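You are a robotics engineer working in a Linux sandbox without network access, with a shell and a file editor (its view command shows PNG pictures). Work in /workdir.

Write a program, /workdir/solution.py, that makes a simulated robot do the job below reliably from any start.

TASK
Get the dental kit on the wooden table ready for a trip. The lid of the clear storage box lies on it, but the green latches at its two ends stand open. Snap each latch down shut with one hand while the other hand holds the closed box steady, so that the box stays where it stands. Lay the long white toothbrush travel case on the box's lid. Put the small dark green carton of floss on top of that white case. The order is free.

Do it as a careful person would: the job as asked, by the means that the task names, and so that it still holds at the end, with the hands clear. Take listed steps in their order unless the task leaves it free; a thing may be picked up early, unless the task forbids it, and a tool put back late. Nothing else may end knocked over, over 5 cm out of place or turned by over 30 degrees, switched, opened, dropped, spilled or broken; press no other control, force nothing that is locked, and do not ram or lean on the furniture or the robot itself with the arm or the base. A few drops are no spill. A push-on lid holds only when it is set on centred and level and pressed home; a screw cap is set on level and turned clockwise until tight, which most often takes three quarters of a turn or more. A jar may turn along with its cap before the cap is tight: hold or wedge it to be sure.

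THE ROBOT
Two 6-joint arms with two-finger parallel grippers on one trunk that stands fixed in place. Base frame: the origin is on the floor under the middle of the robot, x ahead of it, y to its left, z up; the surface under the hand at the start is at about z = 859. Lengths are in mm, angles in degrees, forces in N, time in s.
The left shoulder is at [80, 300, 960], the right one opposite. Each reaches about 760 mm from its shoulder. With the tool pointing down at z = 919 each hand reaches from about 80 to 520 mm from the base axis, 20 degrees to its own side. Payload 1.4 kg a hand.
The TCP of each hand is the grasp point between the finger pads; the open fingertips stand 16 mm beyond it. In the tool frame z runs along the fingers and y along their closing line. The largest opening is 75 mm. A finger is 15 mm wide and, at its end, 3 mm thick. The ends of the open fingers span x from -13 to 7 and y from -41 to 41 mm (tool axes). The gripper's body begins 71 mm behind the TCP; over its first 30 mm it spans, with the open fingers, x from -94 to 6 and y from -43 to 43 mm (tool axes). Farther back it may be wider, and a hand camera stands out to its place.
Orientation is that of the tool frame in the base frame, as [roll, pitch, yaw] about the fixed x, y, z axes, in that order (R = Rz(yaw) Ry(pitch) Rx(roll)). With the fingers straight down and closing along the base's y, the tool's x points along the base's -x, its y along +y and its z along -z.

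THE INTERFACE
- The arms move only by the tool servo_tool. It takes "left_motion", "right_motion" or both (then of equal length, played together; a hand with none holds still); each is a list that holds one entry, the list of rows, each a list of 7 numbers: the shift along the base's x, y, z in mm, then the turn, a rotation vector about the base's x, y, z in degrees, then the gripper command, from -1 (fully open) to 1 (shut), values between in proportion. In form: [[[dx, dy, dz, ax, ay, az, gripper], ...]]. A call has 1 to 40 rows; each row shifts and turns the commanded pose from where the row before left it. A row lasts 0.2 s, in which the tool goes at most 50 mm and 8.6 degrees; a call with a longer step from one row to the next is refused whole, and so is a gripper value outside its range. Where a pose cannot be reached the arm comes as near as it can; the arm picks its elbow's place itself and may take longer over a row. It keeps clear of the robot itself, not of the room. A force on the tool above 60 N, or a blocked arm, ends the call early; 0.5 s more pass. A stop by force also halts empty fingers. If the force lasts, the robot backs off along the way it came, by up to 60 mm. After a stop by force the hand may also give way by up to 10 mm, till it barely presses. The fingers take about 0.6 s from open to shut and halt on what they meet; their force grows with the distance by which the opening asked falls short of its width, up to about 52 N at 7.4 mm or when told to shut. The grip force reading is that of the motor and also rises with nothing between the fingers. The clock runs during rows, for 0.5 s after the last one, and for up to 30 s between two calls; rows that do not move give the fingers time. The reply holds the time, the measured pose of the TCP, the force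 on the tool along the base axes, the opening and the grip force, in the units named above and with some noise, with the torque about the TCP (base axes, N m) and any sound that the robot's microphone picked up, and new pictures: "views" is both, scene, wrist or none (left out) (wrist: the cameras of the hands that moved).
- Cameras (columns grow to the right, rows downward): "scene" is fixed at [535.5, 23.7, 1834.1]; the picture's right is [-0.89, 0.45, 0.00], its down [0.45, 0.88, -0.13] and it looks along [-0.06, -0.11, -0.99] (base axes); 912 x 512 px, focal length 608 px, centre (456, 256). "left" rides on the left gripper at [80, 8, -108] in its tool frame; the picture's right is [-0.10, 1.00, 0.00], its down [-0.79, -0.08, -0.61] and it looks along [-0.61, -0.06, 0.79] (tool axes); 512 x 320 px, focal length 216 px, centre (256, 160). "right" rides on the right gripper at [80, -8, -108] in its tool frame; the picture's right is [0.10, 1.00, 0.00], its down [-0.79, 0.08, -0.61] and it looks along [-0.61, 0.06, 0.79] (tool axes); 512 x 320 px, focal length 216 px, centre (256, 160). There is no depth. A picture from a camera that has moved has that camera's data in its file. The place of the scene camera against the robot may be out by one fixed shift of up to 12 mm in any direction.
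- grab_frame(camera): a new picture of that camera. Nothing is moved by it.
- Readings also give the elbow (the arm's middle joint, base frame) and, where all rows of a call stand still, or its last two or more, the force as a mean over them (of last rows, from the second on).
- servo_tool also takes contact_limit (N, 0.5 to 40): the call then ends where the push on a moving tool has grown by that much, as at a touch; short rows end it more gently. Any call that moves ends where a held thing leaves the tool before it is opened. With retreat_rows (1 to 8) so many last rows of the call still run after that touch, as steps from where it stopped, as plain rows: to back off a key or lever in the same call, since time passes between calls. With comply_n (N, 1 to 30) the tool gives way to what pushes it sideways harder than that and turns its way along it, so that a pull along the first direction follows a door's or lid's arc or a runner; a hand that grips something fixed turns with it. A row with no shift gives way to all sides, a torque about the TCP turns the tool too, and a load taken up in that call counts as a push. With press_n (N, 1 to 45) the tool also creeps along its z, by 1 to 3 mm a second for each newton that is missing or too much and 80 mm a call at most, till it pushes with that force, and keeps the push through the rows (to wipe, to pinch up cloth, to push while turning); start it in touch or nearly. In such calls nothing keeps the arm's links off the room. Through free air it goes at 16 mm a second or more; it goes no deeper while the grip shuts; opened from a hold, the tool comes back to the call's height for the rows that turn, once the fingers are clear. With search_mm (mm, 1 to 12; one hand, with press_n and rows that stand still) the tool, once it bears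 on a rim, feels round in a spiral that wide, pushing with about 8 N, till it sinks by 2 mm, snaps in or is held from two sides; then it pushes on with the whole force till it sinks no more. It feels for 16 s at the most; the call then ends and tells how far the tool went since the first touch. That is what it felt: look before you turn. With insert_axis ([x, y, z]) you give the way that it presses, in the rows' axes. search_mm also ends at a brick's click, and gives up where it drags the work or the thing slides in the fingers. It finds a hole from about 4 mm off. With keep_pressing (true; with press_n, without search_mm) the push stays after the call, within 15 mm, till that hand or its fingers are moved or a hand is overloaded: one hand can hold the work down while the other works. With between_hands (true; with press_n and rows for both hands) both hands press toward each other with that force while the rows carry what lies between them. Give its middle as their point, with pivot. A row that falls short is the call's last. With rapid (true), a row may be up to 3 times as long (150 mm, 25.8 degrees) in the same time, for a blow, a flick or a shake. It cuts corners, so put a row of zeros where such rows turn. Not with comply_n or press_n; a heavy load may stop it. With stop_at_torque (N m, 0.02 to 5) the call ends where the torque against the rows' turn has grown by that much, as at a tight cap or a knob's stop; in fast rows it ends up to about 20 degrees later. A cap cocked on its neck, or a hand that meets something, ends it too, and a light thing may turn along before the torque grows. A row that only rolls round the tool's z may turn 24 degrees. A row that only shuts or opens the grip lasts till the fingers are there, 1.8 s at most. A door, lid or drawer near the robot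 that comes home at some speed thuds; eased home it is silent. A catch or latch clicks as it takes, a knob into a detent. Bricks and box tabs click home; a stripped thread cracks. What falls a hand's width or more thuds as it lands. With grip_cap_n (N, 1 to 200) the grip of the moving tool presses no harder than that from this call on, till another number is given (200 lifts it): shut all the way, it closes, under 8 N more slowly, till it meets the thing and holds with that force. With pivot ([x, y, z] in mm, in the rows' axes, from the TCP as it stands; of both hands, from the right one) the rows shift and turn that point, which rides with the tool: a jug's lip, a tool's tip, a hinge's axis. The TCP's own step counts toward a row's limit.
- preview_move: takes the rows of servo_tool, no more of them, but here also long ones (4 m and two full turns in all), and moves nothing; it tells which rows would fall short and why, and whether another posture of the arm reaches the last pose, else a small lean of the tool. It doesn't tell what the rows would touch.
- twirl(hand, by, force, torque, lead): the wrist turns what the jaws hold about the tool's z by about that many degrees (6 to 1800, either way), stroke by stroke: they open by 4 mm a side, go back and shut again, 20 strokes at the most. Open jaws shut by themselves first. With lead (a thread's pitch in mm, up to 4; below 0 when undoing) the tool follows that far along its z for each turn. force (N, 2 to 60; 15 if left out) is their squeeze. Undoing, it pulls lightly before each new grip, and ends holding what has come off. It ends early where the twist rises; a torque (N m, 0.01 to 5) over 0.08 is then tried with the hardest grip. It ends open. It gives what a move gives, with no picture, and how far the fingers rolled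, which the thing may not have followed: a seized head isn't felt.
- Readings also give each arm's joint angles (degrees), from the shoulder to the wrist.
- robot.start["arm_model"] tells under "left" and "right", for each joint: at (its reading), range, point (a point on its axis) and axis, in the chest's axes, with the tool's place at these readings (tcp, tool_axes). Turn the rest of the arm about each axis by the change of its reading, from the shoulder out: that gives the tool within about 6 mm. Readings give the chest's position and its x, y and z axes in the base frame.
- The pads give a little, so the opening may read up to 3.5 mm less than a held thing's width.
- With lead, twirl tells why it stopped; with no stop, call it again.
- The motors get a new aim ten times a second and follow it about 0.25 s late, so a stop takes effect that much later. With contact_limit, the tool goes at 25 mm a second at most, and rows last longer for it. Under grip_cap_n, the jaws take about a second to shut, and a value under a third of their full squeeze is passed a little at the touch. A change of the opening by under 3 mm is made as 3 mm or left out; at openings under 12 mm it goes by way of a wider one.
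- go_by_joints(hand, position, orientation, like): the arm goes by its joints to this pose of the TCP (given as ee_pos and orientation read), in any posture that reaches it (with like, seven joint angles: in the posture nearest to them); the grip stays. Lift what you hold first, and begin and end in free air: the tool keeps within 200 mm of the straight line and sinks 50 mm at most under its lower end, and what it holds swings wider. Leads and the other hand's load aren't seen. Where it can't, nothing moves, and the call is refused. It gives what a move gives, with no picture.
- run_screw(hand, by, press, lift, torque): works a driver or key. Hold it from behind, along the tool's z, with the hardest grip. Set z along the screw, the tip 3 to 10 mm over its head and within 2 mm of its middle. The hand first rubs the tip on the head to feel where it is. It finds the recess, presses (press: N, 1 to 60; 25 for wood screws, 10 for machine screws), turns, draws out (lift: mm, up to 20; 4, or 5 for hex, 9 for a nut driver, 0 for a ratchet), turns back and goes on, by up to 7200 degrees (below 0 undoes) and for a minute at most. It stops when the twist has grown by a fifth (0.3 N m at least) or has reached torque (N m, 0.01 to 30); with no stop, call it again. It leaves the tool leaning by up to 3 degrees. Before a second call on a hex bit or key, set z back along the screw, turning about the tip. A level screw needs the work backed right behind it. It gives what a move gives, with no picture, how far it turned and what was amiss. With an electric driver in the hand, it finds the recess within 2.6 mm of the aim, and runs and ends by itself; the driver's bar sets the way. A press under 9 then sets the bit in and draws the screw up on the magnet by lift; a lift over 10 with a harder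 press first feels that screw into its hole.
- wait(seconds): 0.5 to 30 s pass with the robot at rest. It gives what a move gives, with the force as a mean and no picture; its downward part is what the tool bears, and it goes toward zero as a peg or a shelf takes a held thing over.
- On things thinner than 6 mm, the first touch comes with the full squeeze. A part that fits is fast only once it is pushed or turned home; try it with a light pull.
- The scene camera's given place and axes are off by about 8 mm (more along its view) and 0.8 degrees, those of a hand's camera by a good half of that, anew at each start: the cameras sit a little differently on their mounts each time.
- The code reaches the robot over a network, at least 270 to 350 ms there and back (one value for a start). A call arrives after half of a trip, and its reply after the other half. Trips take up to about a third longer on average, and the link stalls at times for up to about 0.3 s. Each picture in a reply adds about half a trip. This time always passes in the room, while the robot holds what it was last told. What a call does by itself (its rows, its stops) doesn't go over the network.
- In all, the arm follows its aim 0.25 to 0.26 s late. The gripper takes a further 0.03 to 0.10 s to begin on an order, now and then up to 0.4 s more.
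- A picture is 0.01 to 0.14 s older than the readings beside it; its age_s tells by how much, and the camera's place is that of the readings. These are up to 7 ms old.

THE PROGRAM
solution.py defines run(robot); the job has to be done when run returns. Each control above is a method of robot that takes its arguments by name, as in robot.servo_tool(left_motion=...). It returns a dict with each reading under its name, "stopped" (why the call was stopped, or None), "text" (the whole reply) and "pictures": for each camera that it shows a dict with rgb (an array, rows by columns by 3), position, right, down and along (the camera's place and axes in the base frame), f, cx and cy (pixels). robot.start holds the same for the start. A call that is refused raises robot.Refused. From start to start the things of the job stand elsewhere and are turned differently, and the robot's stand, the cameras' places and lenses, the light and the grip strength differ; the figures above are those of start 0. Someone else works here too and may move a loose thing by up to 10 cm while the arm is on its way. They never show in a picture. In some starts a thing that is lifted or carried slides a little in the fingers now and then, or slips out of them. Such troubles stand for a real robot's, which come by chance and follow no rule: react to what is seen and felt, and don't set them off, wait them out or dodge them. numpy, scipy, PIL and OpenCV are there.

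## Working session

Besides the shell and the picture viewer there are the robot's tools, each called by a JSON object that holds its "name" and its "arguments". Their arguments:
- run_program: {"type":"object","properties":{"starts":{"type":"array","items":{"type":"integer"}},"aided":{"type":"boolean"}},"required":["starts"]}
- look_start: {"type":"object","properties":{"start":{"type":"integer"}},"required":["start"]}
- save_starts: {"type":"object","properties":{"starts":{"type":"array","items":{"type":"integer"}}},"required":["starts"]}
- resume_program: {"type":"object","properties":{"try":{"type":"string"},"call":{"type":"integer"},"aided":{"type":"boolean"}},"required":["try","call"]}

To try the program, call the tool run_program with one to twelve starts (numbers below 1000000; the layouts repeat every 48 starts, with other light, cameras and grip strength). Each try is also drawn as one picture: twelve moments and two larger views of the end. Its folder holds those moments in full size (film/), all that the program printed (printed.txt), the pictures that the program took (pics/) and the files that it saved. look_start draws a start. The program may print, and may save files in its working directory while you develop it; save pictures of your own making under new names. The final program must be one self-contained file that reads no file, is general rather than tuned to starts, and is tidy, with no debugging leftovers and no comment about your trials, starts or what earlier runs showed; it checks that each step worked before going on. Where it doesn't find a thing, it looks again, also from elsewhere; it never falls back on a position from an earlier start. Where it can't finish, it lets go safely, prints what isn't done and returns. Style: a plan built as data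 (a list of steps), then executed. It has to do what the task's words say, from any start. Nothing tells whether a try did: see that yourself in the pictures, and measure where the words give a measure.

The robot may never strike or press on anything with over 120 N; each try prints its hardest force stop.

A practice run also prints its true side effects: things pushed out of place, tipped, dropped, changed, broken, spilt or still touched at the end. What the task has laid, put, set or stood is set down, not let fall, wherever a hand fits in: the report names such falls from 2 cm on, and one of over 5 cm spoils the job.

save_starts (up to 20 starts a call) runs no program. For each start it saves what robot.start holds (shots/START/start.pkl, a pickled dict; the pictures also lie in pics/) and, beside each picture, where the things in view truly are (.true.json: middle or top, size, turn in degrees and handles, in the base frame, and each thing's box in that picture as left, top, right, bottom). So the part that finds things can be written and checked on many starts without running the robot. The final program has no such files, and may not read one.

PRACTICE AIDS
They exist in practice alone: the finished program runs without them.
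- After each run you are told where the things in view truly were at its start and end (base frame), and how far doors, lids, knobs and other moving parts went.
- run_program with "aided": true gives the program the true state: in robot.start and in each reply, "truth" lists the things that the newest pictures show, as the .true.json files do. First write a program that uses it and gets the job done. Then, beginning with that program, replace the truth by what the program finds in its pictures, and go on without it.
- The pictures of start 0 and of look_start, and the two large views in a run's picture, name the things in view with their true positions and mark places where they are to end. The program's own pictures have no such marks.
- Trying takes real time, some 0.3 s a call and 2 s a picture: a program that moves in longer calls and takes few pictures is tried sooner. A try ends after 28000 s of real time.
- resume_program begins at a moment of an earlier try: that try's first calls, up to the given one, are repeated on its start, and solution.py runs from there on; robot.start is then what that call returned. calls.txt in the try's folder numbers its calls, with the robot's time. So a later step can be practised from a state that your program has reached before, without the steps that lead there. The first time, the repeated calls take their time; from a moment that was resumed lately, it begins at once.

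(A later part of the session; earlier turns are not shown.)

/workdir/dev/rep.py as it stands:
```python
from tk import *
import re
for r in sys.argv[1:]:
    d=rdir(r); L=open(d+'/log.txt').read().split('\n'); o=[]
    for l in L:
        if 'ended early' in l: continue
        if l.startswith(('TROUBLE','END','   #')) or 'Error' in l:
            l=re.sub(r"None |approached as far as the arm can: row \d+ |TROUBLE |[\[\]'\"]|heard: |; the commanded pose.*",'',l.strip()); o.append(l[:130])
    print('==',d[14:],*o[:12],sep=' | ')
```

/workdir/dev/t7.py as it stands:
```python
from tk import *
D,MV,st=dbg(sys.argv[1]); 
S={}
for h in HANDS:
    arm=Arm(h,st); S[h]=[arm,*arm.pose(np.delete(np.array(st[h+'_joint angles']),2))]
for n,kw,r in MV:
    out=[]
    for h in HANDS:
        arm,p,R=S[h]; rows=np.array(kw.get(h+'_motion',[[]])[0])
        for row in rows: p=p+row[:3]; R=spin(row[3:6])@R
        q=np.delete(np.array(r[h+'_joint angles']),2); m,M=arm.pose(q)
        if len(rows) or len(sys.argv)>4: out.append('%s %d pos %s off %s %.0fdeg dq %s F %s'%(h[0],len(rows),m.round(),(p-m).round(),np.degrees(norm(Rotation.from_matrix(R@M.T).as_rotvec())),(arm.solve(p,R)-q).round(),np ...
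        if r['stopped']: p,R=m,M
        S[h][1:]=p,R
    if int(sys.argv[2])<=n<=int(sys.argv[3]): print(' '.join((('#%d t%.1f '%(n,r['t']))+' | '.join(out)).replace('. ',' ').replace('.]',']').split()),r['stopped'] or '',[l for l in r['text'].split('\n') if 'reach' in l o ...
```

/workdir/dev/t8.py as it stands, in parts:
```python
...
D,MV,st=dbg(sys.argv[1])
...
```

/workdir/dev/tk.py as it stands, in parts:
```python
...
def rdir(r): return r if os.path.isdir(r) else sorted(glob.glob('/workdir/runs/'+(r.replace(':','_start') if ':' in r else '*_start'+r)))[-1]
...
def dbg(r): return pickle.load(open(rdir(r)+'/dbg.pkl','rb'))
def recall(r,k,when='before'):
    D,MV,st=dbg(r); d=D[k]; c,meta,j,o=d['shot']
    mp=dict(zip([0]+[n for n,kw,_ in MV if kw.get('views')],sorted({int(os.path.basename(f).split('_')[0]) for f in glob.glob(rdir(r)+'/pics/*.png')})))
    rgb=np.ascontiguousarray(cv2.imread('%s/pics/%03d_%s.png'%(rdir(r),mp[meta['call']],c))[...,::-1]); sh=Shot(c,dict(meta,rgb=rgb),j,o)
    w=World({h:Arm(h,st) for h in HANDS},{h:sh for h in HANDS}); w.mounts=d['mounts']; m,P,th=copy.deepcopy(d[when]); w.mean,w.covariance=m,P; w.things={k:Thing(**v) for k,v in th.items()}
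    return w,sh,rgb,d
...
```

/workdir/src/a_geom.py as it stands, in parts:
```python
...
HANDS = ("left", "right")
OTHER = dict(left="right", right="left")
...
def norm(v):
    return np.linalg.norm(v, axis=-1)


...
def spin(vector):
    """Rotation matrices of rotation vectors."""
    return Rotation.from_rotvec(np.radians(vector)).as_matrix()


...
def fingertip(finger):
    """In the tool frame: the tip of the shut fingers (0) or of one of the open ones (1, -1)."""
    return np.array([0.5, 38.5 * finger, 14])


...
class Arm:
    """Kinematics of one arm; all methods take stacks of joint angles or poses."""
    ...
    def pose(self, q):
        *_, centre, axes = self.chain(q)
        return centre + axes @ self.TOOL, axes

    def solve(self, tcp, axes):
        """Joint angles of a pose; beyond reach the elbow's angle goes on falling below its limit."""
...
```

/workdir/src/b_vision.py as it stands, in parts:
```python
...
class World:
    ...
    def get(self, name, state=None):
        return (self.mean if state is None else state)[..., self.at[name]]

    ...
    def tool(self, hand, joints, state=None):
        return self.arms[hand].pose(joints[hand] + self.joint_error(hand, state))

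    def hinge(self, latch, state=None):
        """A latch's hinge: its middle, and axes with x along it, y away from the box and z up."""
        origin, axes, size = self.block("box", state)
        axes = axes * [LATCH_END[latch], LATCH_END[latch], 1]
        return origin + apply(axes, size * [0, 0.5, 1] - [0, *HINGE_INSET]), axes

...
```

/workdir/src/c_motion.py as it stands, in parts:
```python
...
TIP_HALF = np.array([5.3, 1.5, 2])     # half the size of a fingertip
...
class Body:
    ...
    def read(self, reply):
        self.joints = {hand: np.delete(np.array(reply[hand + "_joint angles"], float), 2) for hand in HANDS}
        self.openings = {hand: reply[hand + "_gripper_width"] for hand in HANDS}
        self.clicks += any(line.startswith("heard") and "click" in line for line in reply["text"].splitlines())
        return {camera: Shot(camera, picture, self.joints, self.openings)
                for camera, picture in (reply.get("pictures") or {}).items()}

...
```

```bash
cd /workdir/dev && python3 rep.py 016:9 016:26 016:13 016:11 016:20 016:1; cat ../runs/016_start11/printed.txt; awk '/shut_latch .*B/{p=1} /^put/{p=0} /^withdraw/{p=1} p' ../runs/016_start11/log.txt | cut -c1-170 | tr -s ' ' | head -120
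```

```text
== | 016_start9 | #34 click | #62 click | END #118 cpu 40
== | 016_start26 | #47 click | #69 click | END #117 cpu 34
== | 016_start13 | #39 click | #66 click | END #113 cpu 34
== | 016_start11 | #37 click | the latch has not clicked #69 | the latch has not clicked #98 | #129 click | END #179 cpu 52
== | 016_start20 | the latch has not clicked #42 | #73 click | #95 click | END #142 cpu 42
== | 016_start1 | #39 stopped in row 15 (left hand): the arm was blocked (hand on something outside) | #77 click | END #128 cpu 33
shut_latch ('latch B',) #40 cpu 13
 plan latch B right left -1 [ 74.9 -23.2 14.7 22.7] [ -14.9 -13.2 60.2 20.4 -170.6]
 15 observe #44 right [['box']] [-1. 0.6 2. ] fi 90/90/0 bo 80/93/1 bo 84/93/1 
 16 observe #46 left [] [12.3 3.8 -9.9] bo 89/86/18 fl 89/71/7 ca!56/54/1 te 97/78/0 
 go right #47 err [ 0.3 -0.5 7.3] F [-6.2 -0.6 0.4]
 17 observe #48 right [] [ 0.5 0.4 -0.2] fi 91/91/0 bo 91/93/1 
 go left #49 err [ 0.3 -0.2 -1.3] F [ 7.3 -3.1 0.3]
 go right #54 err [ 1.3 0.5 17.7] F [ 1.5 -0.4 -0.2]
 go right #55 err [ 0. -2.1 2.3] F [ 0.2 -1. 1.7]
 go right #56 err [ 0.4 -1. 2.2] F [ 0. -0.4 0.5]
 go right #57 err [-1.1 -1.6 -6.8] F [8.3 0. 0. ]
 go right #60 err [-0.7 0.6 -3.2] F [-4.6 -0.1 -2.8]
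 go right #61 err [ 1. -2. -7.7] F [10. -0.5 -1. ]
 go right #64 err [ 0.9 -1. -2.4] F [14. 0.9 -0.9]
 go right #65 err [ 2.8 -2.5 -5.1] F [ 9.4 0.5 -1.2]
TROUBLE the latch has not clicked #69
 go right #71 err [-0.5 0.7 2.4] F [ 2.8 0.6 -1. ]
 go right #72 err [-2.8 0.2 -3.9] F [ 6.3 0.5 -0.6]
 go left #73 err [-3.2 -6.1 4.5] F [-4.8 1.7 -2. ]
make_safe () #73 cpu 22
 go left #75 err [ 0. 1.1 -0.6] F [-3.7 3.6 -4.6]
 go right #76 err [-0.1 0.1 -4.6] F [ 4.5 -0.1 0. ]
shut_latch ('latch B',) #78 cpu 22
search ('box',) #78 cpu 22
 18 observe #79 scene [{'floss', 'case', 'lozenges', 'box', 'tester'}] bo 68/78/2 bo 64/78/0 lo 88/81/0 lo 89/81/0 fl 93/69/0 fl 89/68/0 ca 98/90/0 ca 98/90/0 te 84/71
 plan latch B right left -1 [ 71.1 -24.9 18.1 22.9] [ -21.8 -13.9 41.4 19.3 -174.2]
 19 observe #83 right [['box']] [-1. 0.2 -1.1] fi 96/89/0 bo 59/82/2 bo 66/86/2 
 20 observe #85 left [] [0.2 0.3 0.5] bo 92/78/11 lo 85/78/3 fl 96/75/2 ca 87/79/1 te 78/75/1 
 go right #86 err [ -0.5 -1.1 -16.8] F [-11.4 -0.3 -0.9]
 21 observe #87 right [] [0.1 0.3 0.5] fi 94/91/0 bo!56/43/1 
 go left #88 err [ 2.3 0.5 -2.4] F [ 4.7 -3.1 0.8]
 go right #91 err [ 1.7 -0.9 0.3] F [12.2 0.5 -0.5]
 go right #92 err [-0.4 -2. 5.1] F [7. 0.3 1.6]
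 go right #93 err [-1.6 -1.3 -0.8] F [-12.4 -0.7 -0.5]
 go right #94 err [ 1.4 -1.5 -1.3] F [14. -0.5 -1.4]
TROUBLE the latch has not clicked #98
 go right #101 err [ 0.2 -0.3 1.6] F [0.2 0.7 0.9]
 go right #102 err [ 0.8 -0.1 -1.9] F [10. 1.1 -0.9]
 go left #103 err [0.3 0.6 5.9] F [-7.5 3.6 -3. ]
make_safe () #103 cpu 31
 go left #105 err [ 2.1 -0.5 3.6] F [-2.6 1.8 -0.9]
 go right #106 err [-0.1 0. 0.6] F [8.9 0.4 0.3]
shut_latch ('latch B',) #108 cpu 31
search ('box',) #108 cpu 31
 22 observe #109 scene [{'floss', 'case', 'lozenges', 'box', 'tester'}] bo 90/67/3 bo 90/68/1 lo 89/81/0 lo 88/81/0 fl 93/69/0 fl 82/70/0 ca 98/90/0 ca 98/90/0 te 82/7
 plan latch B right left -1 [ 68.3 -25.2 21. 24. ] [ -28.8 -13.8 33.2 19.7 -177.2]
 23 observe #113 right [['box']] [ 0.5 -0.1 -0.8] fi 96/89/0 bo 73/95/2 bo 88/95/2 
 24 observe #115 left [] [-3.8 -1.2 3.4] bo 91/77/3 lo 86/84/1 fl 95/76/1 ca 89/79/0 te 73/71/0 
 go right #116 err [-0.5 0.6 1.3] F [7.4 0.4 0.7]
 25 observe #117 right [] [-1.4 1.6 0.1] fi 97/89/0 bo!55/59/0 
 go left #118 err [1.5 1.1 4. ] F [-1.6 0.4 1.2]
 go right #121 err [-0.1 0.1 -2.5] F [-0.4 0.2 -2.3]
 go right #122 err [ 1.8 -1.5 5. ] F [-3.8 -0.4 0.9]
 go right #123 err [0.9 0.9 0.3] F [ 6.9 -0.1 -0.2]
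 go right #124 err [ 4.5 -1.5 -7.6] F [ 9.7 0.7 -0.5]
 go right #127 err [-0.2 0.2 -2.2] F [-0.1 -0.4 1.4]
 go right #128 err [ 5.3 -2.1 -7.7] F [11.1 0.5 -1.6]
 #129 None ['heard: click']
 go right #129 err [-0.4 -0.4 -0.3] F [-12.8 1.1 -2.2]
 go right #130 err [ 2.7 -1.6 -5.3] F [ 8.2 0.2 -0.6]
 go right #132 err [ 0.5 -0.3 2. ] F [1.9 0.3 0.3]
 go right #133 err [-0.1 -0.7 -2.1] F [ 7. -0.3 0.1]
 go left #134 err [ 1.7 -1.5 -5.6] F [-6.7 3.9 -3.6]
withdraw () #178 cpu 51
search ('box', 'case', 'floss') #178 cpu 51
 40 observe #179 scene [{'floss', 'case', 'lozenges', 'box', 'tester'}] bo 65/78/0 bo 69/78/0 lo 91/80/0 lo 88/81/0 fl 79/71/0 fl 80/70/0 ca 82/94/0 ca 82/94/0 te 82/7
END #179 cpu 52
```

```bash
cd /workdir/dev && cat t8.py; cat > t18.py <<'E'
"""tip corner in the believed hinge frame per call: RUN:START hand latch finger from to"""
from tk import *
run,h,l,f,a,b=sys.argv[1:]; D,MV,st=dbg(run); l='latch '+l; f=int(f)
for n,kw,r in MV:
    if int(a)<=n<=int(b) and h+'_motion' in kw:
        k=max(i for i,d in enumerate(D) if d['shot'][1]['call']<=n); w=recall(run,k,'after')[0]
        j={x:np.delete(np.array(r[x+'_joint angles']),2) for x in HANDS}; p,R=w.tool(h,j); o,A=w.hinge(l)
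        c=fingertip(f)-TIP_HALF*np.tanh(4*A[:,1]@R)
        print(n,len(kw[h+'_motion'][0]),(p+R@c-o)@A,'q',j[h],'F',np.array(r[h+'_force']),'click' if 'click' in r['text'] else '')
E
python3 t18.py 016:11 right B -1 47 130 | tr -s ' '; python3 t8.py 016:11 | tr -s ' ' | sed -n 12,30p; ls ../runs/016_start11 ../runs/016_start11/film
```

```text
from tk import *
D,MV,st=dbg(sys.argv[1])
for k in range(int(sys.argv[2]),min(int(sys.argv[3])+1,len(D))):
    w,sh,rgb,d=recall(sys.argv[1],k,'after')
    print(k,sh.camera,*['%s:%s%s'%(n[:2],w.things[n].support[0],err(w,n,d['truth'],sh.joints).round().astype(int)) for n in('box','case','floss') if n in w.things and NAMES[n] in d['truth']])
47 4 [23.2 17.8 37.4] q [ 4.2 69.7 23.5 23.9 22.3 32.6] F [-6.2 -0.6 0.4] 
48 1 [21.6 19. 37. ] q [ 4.2 69.7 23.5 23.9 22.3 32.6] F [-6.1 -0.9 1.1] 
52 3 [24.6 17.7 25.4] q [ 3.9 70.4 24.2 24.3 21.6 31.8] F [ 8.2 0.5 -0.4] 
53 2 [22.6 16.1 25.9] q [ 4.1 69.7 25.6 23.4 21.5 32. ] F [ 4.7 0. -0.5] 
54 3 [21.4 19.8 48.5] q [ 4.1 68.8 23.7 22.7 21.5 32.4] F [ 1.5 -0.4 -0.2] 
55 16 [ 24.5 19.5 -17.6] q [ 3.8 68.8 37.7 11.6 21.1 32. ] F [ 0.2 -1. 1.7] 
56 6 [ 23.4 19.8 -17.7] q [ 3.9 68.7 38.1 10.8 21.2 32.3] F [ 0. -0.4 0.5] 
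57 6 [ 24.5 4.2 -27. ] q [ 4.2 62.8 51.6 3.7 21.7 33.1] F [8.3 0. 0. ] 
58 8 [ 22.3 18.9 -20. ] q [ 4.1 69.4 36.5 13. 21.7 31.8] F [-10.6 0.7 -0.2] 
59 3 [ 23.1 18.7 -19. ] q [ 4. 69.2 36.8 12.8 21.4 31.7] F [7.8 1.2 0.2] 
60 3 [ 22.4 17.8 -19.4] q [ 4.1 68.9 37.4 12.6 21.7 32.1] F [-4.6 -0.1 -2.8] 
61 6 [ 24.9 6.6 -23.9] q [ 4.2 62.7 50.9 4.4 22.3 32.9] F [10. -0.5 -1. ] 
62 8 [ 23.5 20.3 -15.7] q [ 4. 68.2 38.2 11.6 22.1 32.2] F [-17.2 -0.4 -1.6] 
63 3 [ 23.1 20.6 -15.1] q [ 4. 69.1 36.2 13. 21.9 32.1] F [-3.3 -0.1 -0.5] 
64 3 [ 23.4 20.2 -15.3] q [ 3.9 68.9 37.1 11.7 21.3 32.4] F [14. 0.9 -0.9] 
65 7 [ 25.3 9. -18. ] q [ 4.2 62.2 50.5 4.9 22.9 32.7] F [ 9.4 0.5 -1.2] 
66 16 [ 25.6 1.5 -25.6] q [ 4.2 62.4 51.4 5.7 22.1 33.5] F [ 2.7 -1.2 -3.8] 
67 20 [ 26.2 4.6 -20.9] q [ 4.2 62.2 50.4 6.9 22.7 32.4] F [-0.3 -0.1 -1.8] 
68 22 [ 26.5 4.4 -20.7] q [ 4.2 62. 50.7 6.8 22.9 32.6] F [-0.2 -0.2 -3.8] 
69 22 [ 26.1 1.3 -24.9] q [ 4.2 62.4 50.9 6.8 22.3 33.2] F [ 7.6 -1.2 -3.2] 
70 4 [ 22.2 31.1 -16.1] q [ 3.9 67.8 41.5 3. 24.8 40.2] F [-8.9 0.2 0.3] 
71 2 [ 23.2 28.1 -18.2] q [ 3.9 67.7 41.4 4.8 24.8 39.8] F [ 2.8 0.6 -1. ] 
72 5 [22.4 27.8 36.7] q [ 3.8 57.7 55.1 -11.6 26.9 49.6] F [ 6.3 0.5 -0.6] 
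74 5 [22.7 26.7 33.8] q [ 3.8 57.7 55.5 -11.5 26.9 49.6] F [-1. -0.7 -0.9] 
76 5 [61.9 15.3 73.4] q [ 0.3 47.3 66.7 -13.3 27.2 54.1] F [ 4.5 -0.1 0. ] 
78 17 [ 446.2 -336.5 96.7] q [-27. -15.6 106.2 71.2 89.8 0. ] F [ 1.7 -1.5 1.5] 
80 4 [ 452. -328.4 96.6] q [-27.1 -15.7 106.3 71.2 89.8 0. ] F [2.5 0.3 2.1] 
82 17 [42.4 13.3 59.6] q [ 2.9 63.7 26.4 33.1 23.6 21.9] F [3. 0.3 1. ] 
83 1 [43. 8.8 58.4] q [ 2.8 63.7 26.4 33.1 23.6 21.9] F [-3. -1. 0.6] 
86 5 [24.4 15.5 12.5] q [ 4.4 65.3 33.1 24.6 25.2 23.5] F [-11.4 -0.3 -0.9] 
87 1 [23.9 15.6 13.2] q [ 4.4 65.3 33.1 24.6 25.1 23.5] F [-3.6 -0.4 -0.7] 
91 3 [23.6 19. 30.3] q [ 4.4 64.4 31.8 24.6 25.5 23.9] F [12.2 0.5 -0.5] 
92 13 [ 24.8 19.2 -17.9] q [ 4.2 64.3 42.9 14.2 24.8 23.2] F [7. 0.3 1.6] 
93 4 [ 24.5 17.4 -23.9] q [ 4.3 64.4 43.7 14. 25. 23.1] F [-12.4 -0.7 -0.5] 
94 8 [ 24.4 7.3 -24.3] q [ 4.7 59.4 53.7 8. 25.9 23.7] F [14. -0.5 -1.4] 
95 18 [ 24.6 2.6 -29.7] q [ 4.7 59.6 54.3 8.3 25.4 24.3] F [ 6.1 -0.4 -3.1] 
96 22 [ 25.7 1.7 -29.9] q [ 4.6 59.5 54.4 8.7 25.2 24. ] F [-0.5 -1. -1.6] 
97 22 [ 26.4 4. -27.5] q [ 4.6 59.2 54.3 8.8 26. 24.2] F [10.1 -0.4 -1.8] 
98 24 [ 26.4 5.7 -26.1] q [ 4.6 59.3 53.8 9. 26.1 23.7] F [ 1.6 -1.4 -1.5] 
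99 4 [ 22.9 32.8 -13.7] q [ 4.2 64.2 44.1 7.9 26.7 26.2] F [-10. 0.1 -1. ] 
100 2 [ 21.9 32.2 -13.1] q [ 4.2 64.5 43.7 7.7 26.1 26.4] F [-5. -0.6 0.6] 
101 2 [ 23.6 31.8 -17.8] q [ 4.1 64.8 43.7 8.3 26.3 26.3] F [0.2 0.7 0.9] 
102 6 [17.5 32.5 39.4] q [ 3.3 63.2 43. -4. 20.7 39.9] F [10. 1.1 -0.9] 
104 5 [16.6 31.8 39.6] q [ 3.4 63.1 43.1 -3.9 20.7 39.7] F [-5.7 -0.2 -0.2] 
106 5 [54.4 25.9 84.6] q [ -0.6 56.1 51. -12.3 16.1 48.7] F [8.9 0.4 0.3] 
108 18 [ 448.7 -332. 94.5] q [-27.1 -15.6 106.4 71.7 89.9 -0.3] F [ 3.2 -1.3 1.9] 
110 4 [ 455.3 -319.6 94.5] q [-27.1 -15.6 106.4 71.7 89.9 -0.3] F [2.7 0. 1.2] 
112 17 [46. 15.8 59.1] q [ 2.8 63.7 23.2 39.8 25.8 14.2] F [-6.1 0.3 -0.4] 
113 1 [44.7 18.3 58.5] q [ 2.8 63.7 23.2 39.8 25.8 14.2] F [-5.6 -0.9 -0.8] 
116 5 [23.5 16.5 31.3] q [ 4.9 63.6 30.4 30.9 27.1 17. ] F [7.4 0.4 0.7] 
117 1 [22.1 14.5 31.3] q [ 4.9 63.6 30.4 30.9 27.1 17. ] F [ 7.9 -0.5 0.9] 
121 2 [23.9 16.8 27.4] q [ 4.7 63.1 32.4 29. 27.3 17.4] F [-0.4 0.2 -2.3] 
122 11 [ 25.1 21.3 -10.8] q [ 4.5 63.1 41.1 20.2 27.4 16.9] F [-3.8 -0.4 0.9] 
123 6 [ 22.8 19.8 -15.6] q [ 4.7 63.2 42.1 19. 27.2 17.1] F [ 6.9 -0.1 -0.2] 
124 6 [ 24.7 10.5 -23.4] q [ 5. 58.8 52.1 13.3 28.3 17.2] F [ 9.7 0.7 -0.5] 
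125 8 [ 26.1 18. -16.8] q [ 4.6 62.5 43. 19.9 28. 17.3] F [-2.1 -0.6 0. ] 
126 3 [ 25. 18. -16.2] q [ 4.7 62.9 42. 20.7 27.9 16.8] F [-9.1 0.6 -0.4] 
127 3 [ 24.1 18.6 -14.3] q [ 4.7 63. 41.7 20.4 27.6 16.9] F [-0.1 -0.4 1.4] 
128 7 [ 25. 11.7 -19.3] q [ 4.9 58.6 51.9 13.1 28.1 17.4] F [11.1 0.5 -1.6] 
129 8 [24.4 18.8 -9.3] q [ 4.6 62.6 41.7 20.3 27.2 16.9] F [-12.8 1.1 -2.2] click
130 7 [ 25.4 8.8 -14.2] q [ 5. 57.5 52.6 13.8 28.4 17.5] F [ 8.2 0.2 -0.6] 
../runs/016_start11:
calls.txt
dbg.pkl
film
film.png
log.txt
pics
printed.txt
solution.py

../runs/016_start11/film:
00_0s.png
01_26s.png
02_61s.png
03_88s.png
04_126s.png
05_161s.png
06_193s.png
07_229s.png
08_289s.png
09_359s.png
10_424s.png
11_449s.pngTraceback (most recent call last):
  File "/workdir/dev/t8.py", line 3, in <module>
    for k in range(int(sys.argv[2]),min(int(sys.argv[3])+1,len(D))):
                       ~~~~~~~~^^^
IndexError: list index out of range
```

```bash
cd /workdir/dev && python3 show.py 3 1 after 016:11/15,17,19,21,23,25
```

```text
(no output)
```

View /workdir/dev/z.png

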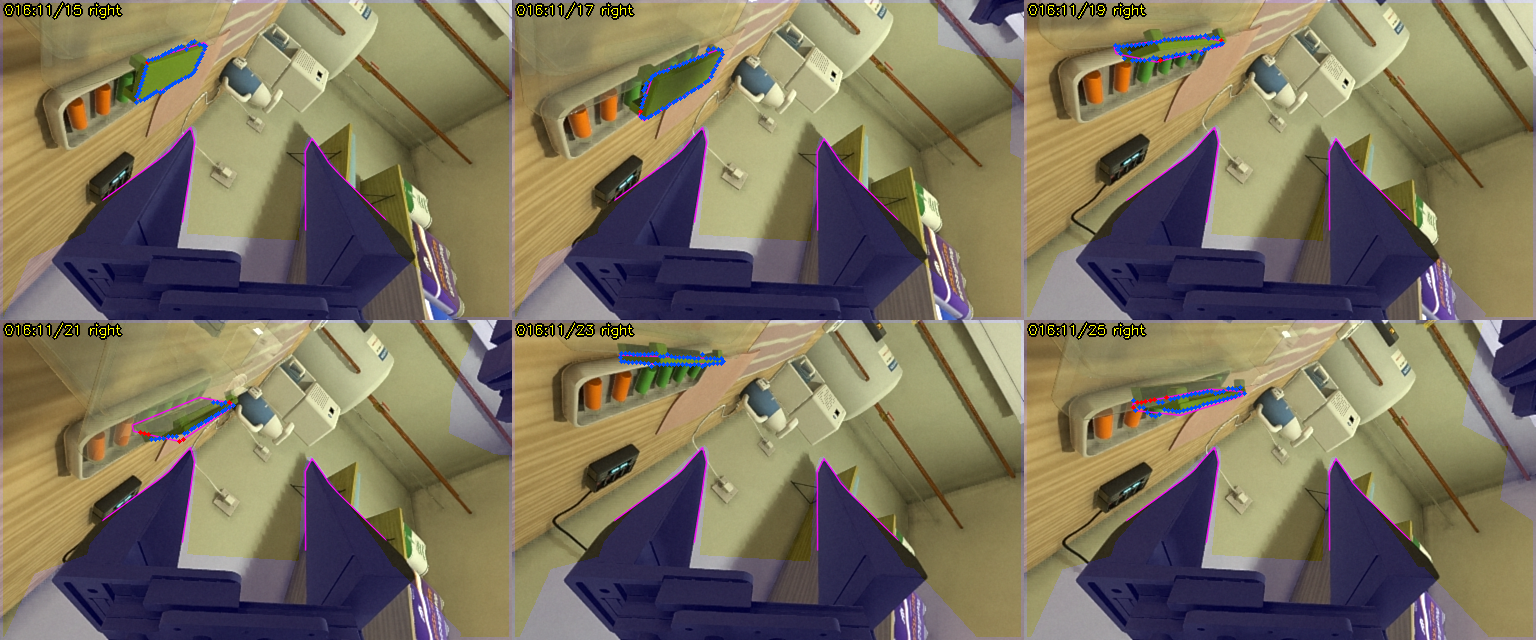

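```bash
cd /workdir/dev && cat > t19.py <<'E'
"""tip corner (y,z) in the believed hinge frame through every latch attempt"""
from tk import *
import re
for run in sys.argv[1:]:
    D,MV,st=dbg(run); L=open(rdir(run)+'/log.txt').read(); 
    for m in re.finditer(r"shut_latch \('(latch .)',\) #(\d+)(?:(?!shut_latch).)*?plan latch . (\w+) \w+ (-?\d) \[([^\]]*)\](.*?)\n(?=(?:shut_latch|put|make_safe|END)[^#]*#(\d+))",L,re.S):
        l,a,h,f,pu,_,b=m.groups(); f=int(f); out=[]; W={}
        for n,kw,r in MV:
            if int(a)<n<=int(b) and h+'_motion' in kw and not kw.get('views'):
                k=max(i for i,d in enumerate(D) if d['shot'][1]['call']<=n)
                if k not in W: W[k]=recall(run,k,'after')[0]
                w=W[k]; j={x:np.delete(np.array(r[x+'_joint angles']),2) for x in HANDS}; p,R=w.tool(h,j); o,A=w.hinge(l)
                t=(p+R@(fingertip(f)-TIP_HALF*np.tanh(4*A[:,1]@R))-o)@A
                if t[2]<36 and norm(t)<70: out.append('%s%.0f,%.0f%s%s'%('P' if OTHER[h]+'_motion' in kw else '',t[1],t[2],'!CLICK' if 'click' in r['text'] else '','!STOP' if r['stopped'] else ''))
        print(run,l[-1],h[0],f,'lean%.0f'%norm(np.array(pu.split()[:2],float)),*out)
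E
python3 t19.py 016:9 016:26 016:13 016:11 016:20 016:1; python3 - <<'E'
from tk import *
D,MV,st=dbg('016:1')
for n,kw,r in MV:
    if n==39: print(r['text'][:1500])
E
python3 t7.py 016:1 22 42 | cut -c1-260
```

```text
016:9 A l 0 lean27 18,28 16,31 20,-22 21,-22 20,-19 13,-23 19,-19 14,-20 P11,-22!CLICK 21,-21
016:9 B r 0 lean62 17,16 16,24 17,27 20,-12 20,-7 18,-23 19,-18 10,-27 18,-12 20,-13 21,-15 11,-16 18,-18 12,-20 P7,-21!CLICK 21,-15 21,-18
016:26 A l 1 lean85 12,12 15,14 14,14 14,13 18,-22 19,-25 19,-22 20,-23 5,-29 18,-23 18,-23 18,-22 8,-25 20,-22 19,-20 18,-1 8,-7 18,-7 19,-8 19,-17 9,-13 P6,-15!CLICK 22,-11 21,-18
016:26 B r 0 lean17 18,29 18,28 21,-20 19,-20 13,-26 20,-18 13,-19 P11,-20!CLICK 22,-21
016:13 A l 1 lean73 13,20 16,23 17,28 19,-16 18,-25 22,-17 19,-21 9,-28 18,-16 11,-17 17,-20 19,-19 11,-20 P7,-22!CLICK 21,-18
016:13 B r 0 lean18 16,29 17,30 19,-24 18,-14 20,-24 19,-23 13,-24 19,-17 13,-18 19,-18 12,-18 18,-21 12,-21 P9,-22!CLICK 20,-21
016:11 A l 0 lean17 16,28 17,29 19,-19 19,-20 13,-24 18,-18 13,-17 19,-21 20,-19 13,-22 P13,-21 P9,-20!CLICK 21,-19
016:11 B r -1 lean78 18,25 16,26 20,-18 20,-18 4,-27 19,-20 19,-19 18,-19 7,-24 20,-16 21,-15 20,-15 9,-18 P1,-26 P5,-21 P4,-21 P1,-25 31,-16 28,-18
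016:11 B r -1 lean75 16,13 19,30 19,-18 17,-24 7,-24 P3,-30 P2,-30 P4,-27 P6,-26 33,-14 32,-13 32,-18
016:11 B r -1 lean73 17,31 17,27 21,-11 20,-16 10,-23 18,-17 18,-16 19,-14 12,-19 19,-9!CLICK 9,-14 P2,-19 20,-18
016:20 A l 1 lean84 17,29 17,29 21,-14 19,-19 6,-23 17,-21 18,-21 18,-19 6,-22 19,-19 22,-12 20,-13 5,-19 P4,-21 P5,-19 P4,-18 P4,-20 30,-19
016:20 A l 1 lean75 14,26 16,28 17,-29 18,-29 17,-25 9,-29 21,-19 11,-19 21,-21 11,-22 P10,-22 P7,-25!CLICK 21,-17
016:20 B r 0 lean17 17,31 16,30 19,-24 19,-22 13,-28 18,-15 14,-20 P13,-20 P8,-22!CLICK 24,-22 20,-21
016:1 A l 0 lean21 19,27 17,28 21,-18 19,-20 13,-24 20,-23 21,-18 18,-19 12,-17 19,-17 12,-20 P11,-18 P11,-18 P2,-22!CLICK!STOP 21,-19
016:1 B r 0 lean33 18,28 17,28 22,-12 19,-14 20,-26 19,-22 13,-25 23,-15 19,-20 19,-17 11,-17 21,-17 18,-18 12,-19 P11,-19 P10,-19 P7,-25!CLICK 22,-19
t: 104.8
left_ee_pos: [591.0, 199.5, 922.4]
left_orientation: [-169.1, -14.9, -73.9]
left_force: [-7.7, 0.8, -0.9]
left_torque: [0.29, -0.06, 0.12]
left_gripper_width: 0.0
left_grasp_force: 44.7
left_joint angles: [3.4, 44.9, 0.0, 60.4, 59.2, 79.9, 112.3]
left_elbow: [266.0, 287.9, 1146.9]
right_ee_pos: [587.8, -10.7, 957.5]
right_orientation: [148.1, -14.3, 117.2]
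right_force: [-14.3, -8.4, 4.2]
right_torque: [0.07, -0.49, -0.37]
right_gripper_width: 0.0
right_grasp_force: 38.2
right_joint angles: [20.4, 51.9, 0.0, 46.5, 50.4, 74.2, 91.7]
right_elbow: [272.9, -221.3, 1122.9]
left joints allow a turn about the tool's z of: [60.0, 0.0]
right joints allow a turn about the tool's z of: [20.0, -20.0]
chest position: [0.1, -0.1, 959.9]
chest axes: [[1.0, 0.0, 0.0], [0.0, 1.0, 0.0], [0.0, 0.0, 1.0]]
heard: click
stops so far: 1
stopped in row 15 (left hand): the arm was blocked (hand on something outside); the commanded pose is now the measured one
#22 t64.0 l 5 pos [589 215 972] off [-1 -4 -4] 1deg dq [ 0 1 -0 0 -0 0] F [2 1 1]  
#23 t65.0 l 1 pos [589 215 972] off [-1 -4 -4] 1deg dq [ 0 1 -0 0 -0 0] F [2 1 1]  
#24 t67.5 r 7 pos [590 -19 958] off [-1 1 1] 1deg dq [ 0 -0 0 0 -0 -0] F [7 2 3]  
#25 t69.6 r 6 pos [590 -21 956] off [-17 -13 -47] 9deg dq [ 0 3 2 4 3 -1] F [1 0 6]  
#26 t71.6 r 6 pos [588 -21 951] off [-37 -30 -88] 18deg dq [-0 5 3 9 6 -2] F [-3 -2 11]  
#27 t72.8 l 2 pos [590 214 973] off [ 0 -1 -1] 0deg dq [ 0 0 -0 0 0 0] F [-7 0 -3]  
#28 t75.7 l 10 pos [591 219 927] off [-0 1 0] 0deg dq [-0 -0 0 -0 0 -0] F [ 4 -0 1]  
#29 t77.1 l 3 pos [590 216 925] off [ 0 -3 3] 1deg dq [ 0 -0 -0 -0 -0 -0] F [ 0 1 -1]  
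#30 t79.2 l 6 pos [591 210 921] off [ 3 -8 2] 1deg dq [ 1 0 -0 -1 -1 0] F [-7 1 -0]  
#31 t81.0 l 5 pos [590 218 922] off [1 1 9] 1deg dq [-0 -1 -0 -0 -1 -0] F [ 0 -1 -0]  
#32 t82.5 l 3 pos [592 219 927] off [ 0 -1 8] 1deg dq [-0 -1 -0 0 -1 -0] F [5 0 1]  
#33 t83.9 l 3 pos [591 215 927] off [ 1 -2 10] 1deg dq [ 0 -1 -1 0 -1 -0] F [-2 -0 -2]  
#34 t86.3 l 8 pos [592 210 928] off [ 0 -6 -2] 1deg dq [ 1 1 -1 0 -0 0] F [-5 2 -2]  
#35 t88.2 l 5 pos [592 217 928] off [-0 -0 6] 1deg dq [-0 -1 -0 0 -1 -0] F [ 6 -1 1]  
#36 t90.4 l 7 pos [593 210 925] off [ 1 -7 -2] 1deg dq [ 1 1 -1 0 -0 0] F [-4 1 -1]  
#37 t95.3 l 20 pos [593 209 927] off [ 0 -6 -3] 1deg dq [ 0 1 -1 0 -0 -0] F [2 1 1] | r 20 pos [589 -24 952] off [-38 -28 -89] 17deg dq [ 0 5 3 8 6 -1] F [-2 -0 13]  
#38 t101.0 l 24 pos [594 208 927] off [-0 -5 -3] 1deg dq [ 0 1 -0 0 -1 -0] F [-10 1 -1] | r 24 pos [587 -22 952] off [-37 -29 -89] 17deg dq [-0 5 3 8 5 -1] F [-8 -2 10]  
#39 t104.8 l 30 pos [591 199 922] off [2 4 1] 2deg dq [-1 1 -1 1 -3 -1] F [-8 1 -1] | r 30 pos [587 -11 957] off [-37 -41 -94] 19deg dq [-1 6 2 11 6 -2] F [-14 -8 4] stopped in row 15 (left hand): the arm was blocked (hand on something outside); the commanded 
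#40 t105.9  
#41 t107.3 l 3 pos [590 218 927] off [ 1 3 -4] 1deg dq [-0 1 -1 1 0 -0] F [-5 -0 -1]  
#42 t109.2 l 5 pos [591 216 982] off [-0 2 9] 1deg dq [-0 -1 1 -0 -0 0] F [ 5 -1 0]  
```

```bash
cd /workdir/dev && cat > t20.py <<'E'
from tk import *
def series(run,h):
    """per call: n, commands per row, measured, kw"""
    D,MV,st=dbg(run); arm=Arm(h,st); J=lambda r:np.delete(np.array(r[h+'_joint angles']),2); p,R=arm.pose(J(st)); out=[]
    for n,kw,r in MV:
        C=[]
        if kw.get('hand')==h: p,R=np.array(kw['position']),Rotation.from_euler('xyz',kw['orientation'],degrees=True).as_matrix(); C=[arm.solve(p,R)]
        for row in np.array(kw.get(h+'_motion',[[]])[0]): p=p+row[:3]; R=spin(row[3:6])@R; C.append(arm.solve(p,R))
        if C: out.append((n,np.array(C),J(r),kw,r))
        if r['stopped'] and C: p,R=arm.pose(J(r))
    return arm,out
if __name__=='__main__':
    arm,S=series(*sys.argv[1:3]); q0=c0=0
    for n,C,q,kw,r in S:
        if int(sys.argv[3])<=n<=int(sys.argv[4]): print(n,'%2d'%len(C),*['%5.1f/%4.1f'%x for x in zip(q-q0,C[-1]-q)],sep=' |')
        q0=q
E
python3 t20.py 016:26 left 19 46
```

```text
19 | 1 |  0.0/ 0.1 |  0.6/ 0.1 | -1.6/ 1.3 |  0.5/-1.4 | -0.1/-0.3 | -0.2/ 0.5
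22 | 6 |  0.6/ 0.2 |  9.6/ 0.6 |-10.6/ 1.6 |  2.7/ 0.2 |  1.0/ 0.6 |  1.1/-0.1
23 | 1 |  0.0/ 0.2 |  0.0/ 0.6 |  0.0/ 1.6 |  0.0/ 0.2 |  0.0/ 0.6 |  0.0/-0.1
27 | 3 |  0.2/ 0.5 |  0.3/-0.8 | -1.0/ 2.6 |  0.7/-1.4 |  0.0/ 0.4 | -0.8/-0.1
28 | 2 |  0.2/ 0.5 | -0.3/-0.7 |  0.8/ 1.8 | -0.8/-1.0 |  0.1/ 0.4 |  0.6/-0.1
29 | 2 |  0.1/ 0.4 |  0.0/-0.7 |  0.0/ 1.8 |  0.0/-1.0 |  0.1/ 0.2 | -0.6/ 0.1
30 |10 |  0.3/ 0.1 | -1.9/ 0.8 | 13.3/-0.4 |-14.4/ 0.2 | -0.3/-0.3 | -0.1/ 0.5
31 | 4 | -0.4/-0.2 |  0.4/ 0.4 | -0.6/ 0.0 |  1.4/ 0.1 |  0.2/ 0.2 |  0.2/ 0.3
32 | 5 |  0.4/ 0.1 | -0.3/-0.7 |  0.4/-0.5 | -1.1/-0.1 |  0.2/-0.0 |  0.2/ 0.2
33 | 3 | -0.3/-0.2 |  0.0/-0.7 |  0.1/-0.9 |  0.0/ 1.1 | -0.1/-0.6 |  0.2/ 0.0
34 | 7 |  1.0/-0.4 | -7.1/-1.4 | 15.4/ 0.1 | -8.0/ 0.1 |  1.2/-0.9 |  0.0/ 0.2
35 | 9 | -1.1/-0.1 |  6.8/ 0.8 |-15.7/-1.7 | 10.6/-0.2 | -0.8/-1.1 | -0.4/ 0.2
36 | 4 |  0.2/ 0.2 |  0.8/ 0.1 | -1.3/-0.8 | -0.4/-1.0 | -0.3/-1.1 |  0.2/ 0.1
37 | 3 |  0.1/ 0.1 | -0.1/-1.1 |  0.2/ 0.3 | -0.4/-0.8 | -0.1/-1.1 |  0.0/ 0.2
38 | 7 |  0.7/-0.4 | -7.7/-1.7 | 16.3/ 0.2 | -9.3/ 0.1 |  1.8/-1.5 | -0.1/ 0.5
39 | 9 | -1.1/ 0.1 |  7.7/-0.1 |-17.2/-1.0 | 11.7/-1.3 | -1.4/-1.6 | -0.5/ 0.8
40 | 5 |  0.2/ 0.2 |  0.2/-1.6 |  0.0/-1.0 | -1.7/-0.6 | -0.4/-1.5 |  0.7/ 0.4
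41 | 4 |  0.1/ 0.1 | -1.0/-0.9 | -1.0/-0.1 | -0.3/ 0.3 | -1.1/-0.5 |  0.4/-0.0
42 | 6 |  0.7/-0.3 | -8.2/-0.9 | 17.6/ 0.4 | -9.7/ 0.8 |  2.1/-0.7 | -0.3/ 0.1
43 | 6 | -0.8/-0.0 |  6.9/ 1.8 |-14.0/-2.4 |  8.2/ 1.1 | -1.6/-0.6 | -0.3/ 0.2
44 | 4 |  0.1/-0.1 |  1.0/ 1.2 | -1.9/-0.9 |  1.1/ 0.4 |  0.5/ 0.1 |  0.5/-0.1
45 | 4 | -0.2/ 0.1 |  0.5/ 1.0 |  0.8/-0.4 | -0.7/ 1.1 | -0.1/ 0.1 |  0.1/-0.3
46 |11 |  0.9/-0.3 | -7.7/-1.3 | 15.0/ 0.5 | -8.8/ 0.4 |  1.6/-1.1 | -0.1/-0.2
```

```bash
cd /workdir/dev && cat > t21.py <<'E'
from t20 import *
from scipy.optimize import least_squares
def free_calls(run,h):
    arm,S=series(run,h); out=[]
    for (n0,C0,q0,_,r0),(n,C,q,kw,r) in zip(S,S[1:]):
        if abs(C[-1]-q).max()<3 and abs(C0[-1]-q0).max()<3 and not r['stopped'] and not r0['stopped'] and OTHER[h]+'_motion' not in kw and abs(C-C0[-1]).max()>.01 and 'hand' not in kw: out.append((n,q0,np.vstack([C0[-1],C]),q))
    return arm,out
def pack(F):
    Q0=np.array([f[1] for f in F]); Q=np.array([f[3] for f in F]); C=np.array([np.vstack([f[2],np.repeat(f[2][-1:],42-len(f[2]),0)]) for f in F]); return Q0,C,Q
def play(x,Q0,C):
    q=Q0.copy()
    for k in range(1,C.shape[1]): q=np.clip(q,C[:,k]-x[6:12]-abs(x[:6]),C[:,k]-x[6:12]+abs(x[:6]))
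    return q
def cart(arm,a,b):
    (p,R),(p2,R2)=arm.pose(a),arm.pose(b); return np.c_[p-p2,2*np.degrees(Rotation.from_matrix(R@np.swapaxes(R2,1,2)).as_rotvec())]
if __name__=='__main__':
  np.set_printoptions(precision=2)
  for run in sys.argv[1:]:
    for h in HANDS:
        arm,F=free_calls(run,h); Q0,C,Q=pack(F)
        r=least_squares(lambda x:cart(arm,play(x,Q0,C),Q).ravel(),np.r_[np.full(6,.3),np.zeros(6)],loss='soft_l1',diff_step=None); E=cart(arm,play(r.x,Q0,C),Q)
        print(run,h[0],len(F),'h',abs(r.x[:6]),'b',r.x[6:],'rms',E.std(0)[:3].round(1),'raw',cart(arm,C[:,-1],Q).std(0)[:3].round(1),'j',(play(r.x,Q0,C)-Q).std(0))
E
python3 t21.py 016:9 016:26 016:13 016:11 016:20 016:1 | tr -s ' '
```

```text
016:9 l 33 h [0.17 0.71 0.39 0.24 0.29 0.27] b [-0.02 -0.09 -0.09 -0.12 -0.11 -0.02] rms [1.9 1.3 1.8] raw [2.6 1.6 4. ] j [0.2 0.26 0.45 0.49 0.16 0.26]
016:9 r 34 h [0.2 0.78 0.32 0.39 0.34 0.28] b [-0.02 0.27 -0.53 0.42 -0.11 0.02] rms [1.7 1.3 3.5] raw [1.8 2.1 6.8] j [0.13 0.54 0.9 0.63 0.37 0.15]
016:26 l 42 h [0.17 0.87 0.49 0.43 0.43 0.13] b [ 0. -0.42 0.67 -0.54 -0.12 0.24] rms [1.2 2. 5.5] raw [1.8 2.3 8.9] j [0.22 0.43 0.79 0.58 0.48 0.25]
016:26 r 26 h [0.16 0.6 0.48 0.25 0.18 0.29] b [-0.1 -0.13 -0.05 -0.27 0.01 0.02] rms [1.7 0.7 1.8] raw [2.9 1.1 4.4] j [0.16 0.24 0.32 0.34 0.19 0.18]
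016:13 l 36 h [0.2 0.64 0.22 0.26 0.18 0.15] b [-0.04 -0.09 0.09 -0.11 -0.1 0.02] rms [1.7 1.1 3.1] raw [2.2 1.7 6.2] j [0.18 0.5 0.91 0.59 0.28 0.26]
016:13 r 30 h [0.26 0.72 0.68 0.48 0.24 0.21] b [ 0.06 0.14 -0.54 0.51 0.16 0.08] rms [2.8 1.6 3.3] raw [4.2 2.5 5.9] j [0.26 0.38 0.41 0.71 0.52 0.27]
016:11 l 42 h [0.15 0.83 0.71 0.44 0.26 0.29] b [ 0.04 0.04 -0.23 0.08 0.18 -0.08] rms [2.4 2.1 5.3] raw [3.6 3.3 9. ] j [0.18 0.52 0.67 0.65 0.5 0.2 ]
016:11 r 59 h [0.16 0.81 0.43 0.34 0.48 0.26] b [ 0.06 -0.26 0.14 -0.04 -0.23 0.1 ] rms [1.5 1.1 3.5] raw [2.1 1.9 6.9] j [0.11 0.43 0.63 0.59 0.32 0.27]
016:20 l 47 h [0.15 0.75 0.43 0.22 0.35 0.3 ] b [ 0.04 -0.28 0.25 -0.3 -0.04 0.1 ] rms [1.2 0.9 2.3] raw [2. 1.6 6.6] j [0.13 0.46 0.77 0.62 0.23 0.24]
016:20 r 27 h [0.12 0.59 0.41 0.22 0.3 0.11] b [ 0.02 0.09 -0.19 -0.02 0.09 -0.03] rms [1.9 0.8 1.8] raw [2.4 1.4 3.3] j [0.11 0.36 0.62 0.52 0.25 0.19]
016:1 l 34 h [0.18 0.69 0.51 0.33 0.36 0.25] b [-0.04 -0.2 0.03 -0.09 -0.16 -0.12] rms [0.9 2.1 2.1] raw [1.7 2.5 5.4] j [0.23 0.37 0.6 0.41 0.28 0.23]
016:1 r 39 h [0.18 0.72 0.41 0.27 0.21 0.22] b [-0.01 0.02 -0.19 0.22 -0.14 -0.11] rms [1. 2. 3.] raw [1.6 2.6 5.9] j [0.24 0.35 0.56 0.48 0.22 0.18]
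```

```bash
cd /workdir/dev && cat > t22.py <<'E'
from t21 import *
x=np.r_[.17,.73,.45,.32,.3,.24,np.zeros(6)]
for a in sys.argv[1:]:
    run,h=a.split('/'); arm,F=free_calls(run,h); Q0,C,Q=pack(F); E=cart(arm,Q,play(x,Q0,C)); M=cart(arm,Q,Q0)
    print(a,*['#%d(%.0f) %.0f'%(f[0],m[2],e[2]) for f,e,m in zip(F,E,M)],sep=', ')
E
python3 t22.py 016:26/left 016:11/right 016:11/left 016:1/right 016:13/right
```

```text
016:26/left, #3(13) 0, #6(21) -1, #8(-14) -1, #10(-6) 1, #18(4) -1, #22(-41) 11, #27(1) 8, #28(-0) 8, #29(-0) 7, #30(-36) -4, #31(-3) -1, #32(3) -2, #33(-0) -1, #34(-6) -9, #35(6) -9, #36(1) -11, #37(1) -7, #38(-4) -13, #39(4) -16, #40(2) -14, #41(18) 1, #42(-6) -0, #43(-0) 0, #44(-1) 2, #45(-9) -1, #46(4) -5, #48(4) 8, #49(-7) 4, #50(63) -3, #56(-16) 6, #60(-52) -1, #97(-68) 1, #99(-44) -0, #101(-27) 1, #104(34) -2, #106(84) 3, #108(4) -3, #109(9) 8, #110(-6) -3, #112(-9) 6, #114(54) -2, #115(-31) 0
016:11/right, #4(16) 3, #11(-2) -1, #13(-0) -0, #15(-2) -0, #20(-33) -2, #24(-41) -1, #43(31) -8, #47(-11) 2, #52(-11) -3, #53(1) -5, #54(21) 9, #55(-65) 5, #56(-0) 3, #57(-9) -5, #58(7) -5, #59(1) -1, #60(-0) -3, #61(-5) -9, #62(8) -6, #63(1) -5, #64(-0) -4, #65(-3) -7, #70(8) 0, #71(-2) -0, #72(52) -3, #76(39) -4, #78(-17) 2, #82(4) -1, #86(-44) -14, #91(16) -2, #92(-48) 0, #93(-6) -2, #94(-1) -4, #99(12) 3, #100(1) 3, #101(-4) 0, #102(55) -2, #106(43) -3, #108(-28) 0, #121(-4) -4, #122(-38) -1, #123(-5) -0, #124(-8) -8, #125(7) -4, #126(1) -4, #127(2) -1, #128(-6) -10, #129(11) -3, #130(-5) -6, #132(1) 0, #133(55) -3, #137(-58) -2, #139(-43) -1, #141(-30) -1, #142(-0) -2, #145(35) -5, #151(-12) 0, #153(59) -2, #154(12) -0
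016:11/left, #3(3) -0, #6(28) -1, #8(-38) -1, #10(15) 3, #18(-29) -1, #22(-42) -2, #27(2) 0, #28(-48) -0, #29(-1) 0, #30(-4) -5, #31(6) -0, #32(1) -2, #33(-4) -2, #34(2) -1, #35(-2) -4, #38(1) -0, #39(58) 0, #45(13) 0, #49(-36) -1, #50(-6) 19, #75(56) -0, #77(-23) 2, #84(-38) -4, #88(-46) 0, #89(-4) 22, #114(-43) -0, #118(-41) -1, #119(-6) 22, #135(53) 2, #157(-102) -4, #159(-44) -3, #160(2) 1, #162(-23) -1, #163(-0) -2, #166(36) 0, #168(120) 1, #170(-30) -3, #171(2) -3, #172(0) -1, #174(-10) -1, #176(54) 0, #177(-1) 1
016:1/right, #4(16) 2, #11(15) 0, #13(-13) -0, #15(-5) -0, #20(-24) 1, #24(-43) 5, #44(37) -1, #47(52) -4, #49(-15) 2, #62(1) -3, #63(-40) 6, #64(-2) 3, #65(-13) -3, #66(5) -2, #67(-3) -5, #68(9) -3, #69(-5) -4, #70(3) 1, #71(-0) -1, #72(0) -4, #73(-1) -1, #74(-1) 0, #78(6) -3, #79(57) -2, #83(-30) 7, #85(-43) 2, #86(-1) 3, #87(-3) 1, #89(-22) 2, #90(-3) 1, #91(2) 3, #94(32) -4, #96(77) -5, #98(-19) -5, #99(7) 1, #100(-3) -1, #102(-8) 4, #104(54) -1, #105(2) 1
016:13/right, #4(12) -1, #11(14) -4, #13(5) -2, #15(-17) 0, #20(-24) -1, #24(-39) 1, #25(-2) 16, #45(22) 0, #49(-43) -0, #54(1) 0, #55(-54) -1, #56(10) 2, #57(-11) -2, #58(2) -2, #59(-1) -6, #60(6) -1, #61(-0) -3, #62(-1) -0, #63(1) -1, #64(-3) -0, #65(0) -3, #67(2) -1, #68(62) -1, #72(-25) -0, #74(-53) -2, #76(-32) -0, #79(36) -4, #85(-10) 0, #87(59) -2, #88(-1) -1
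```

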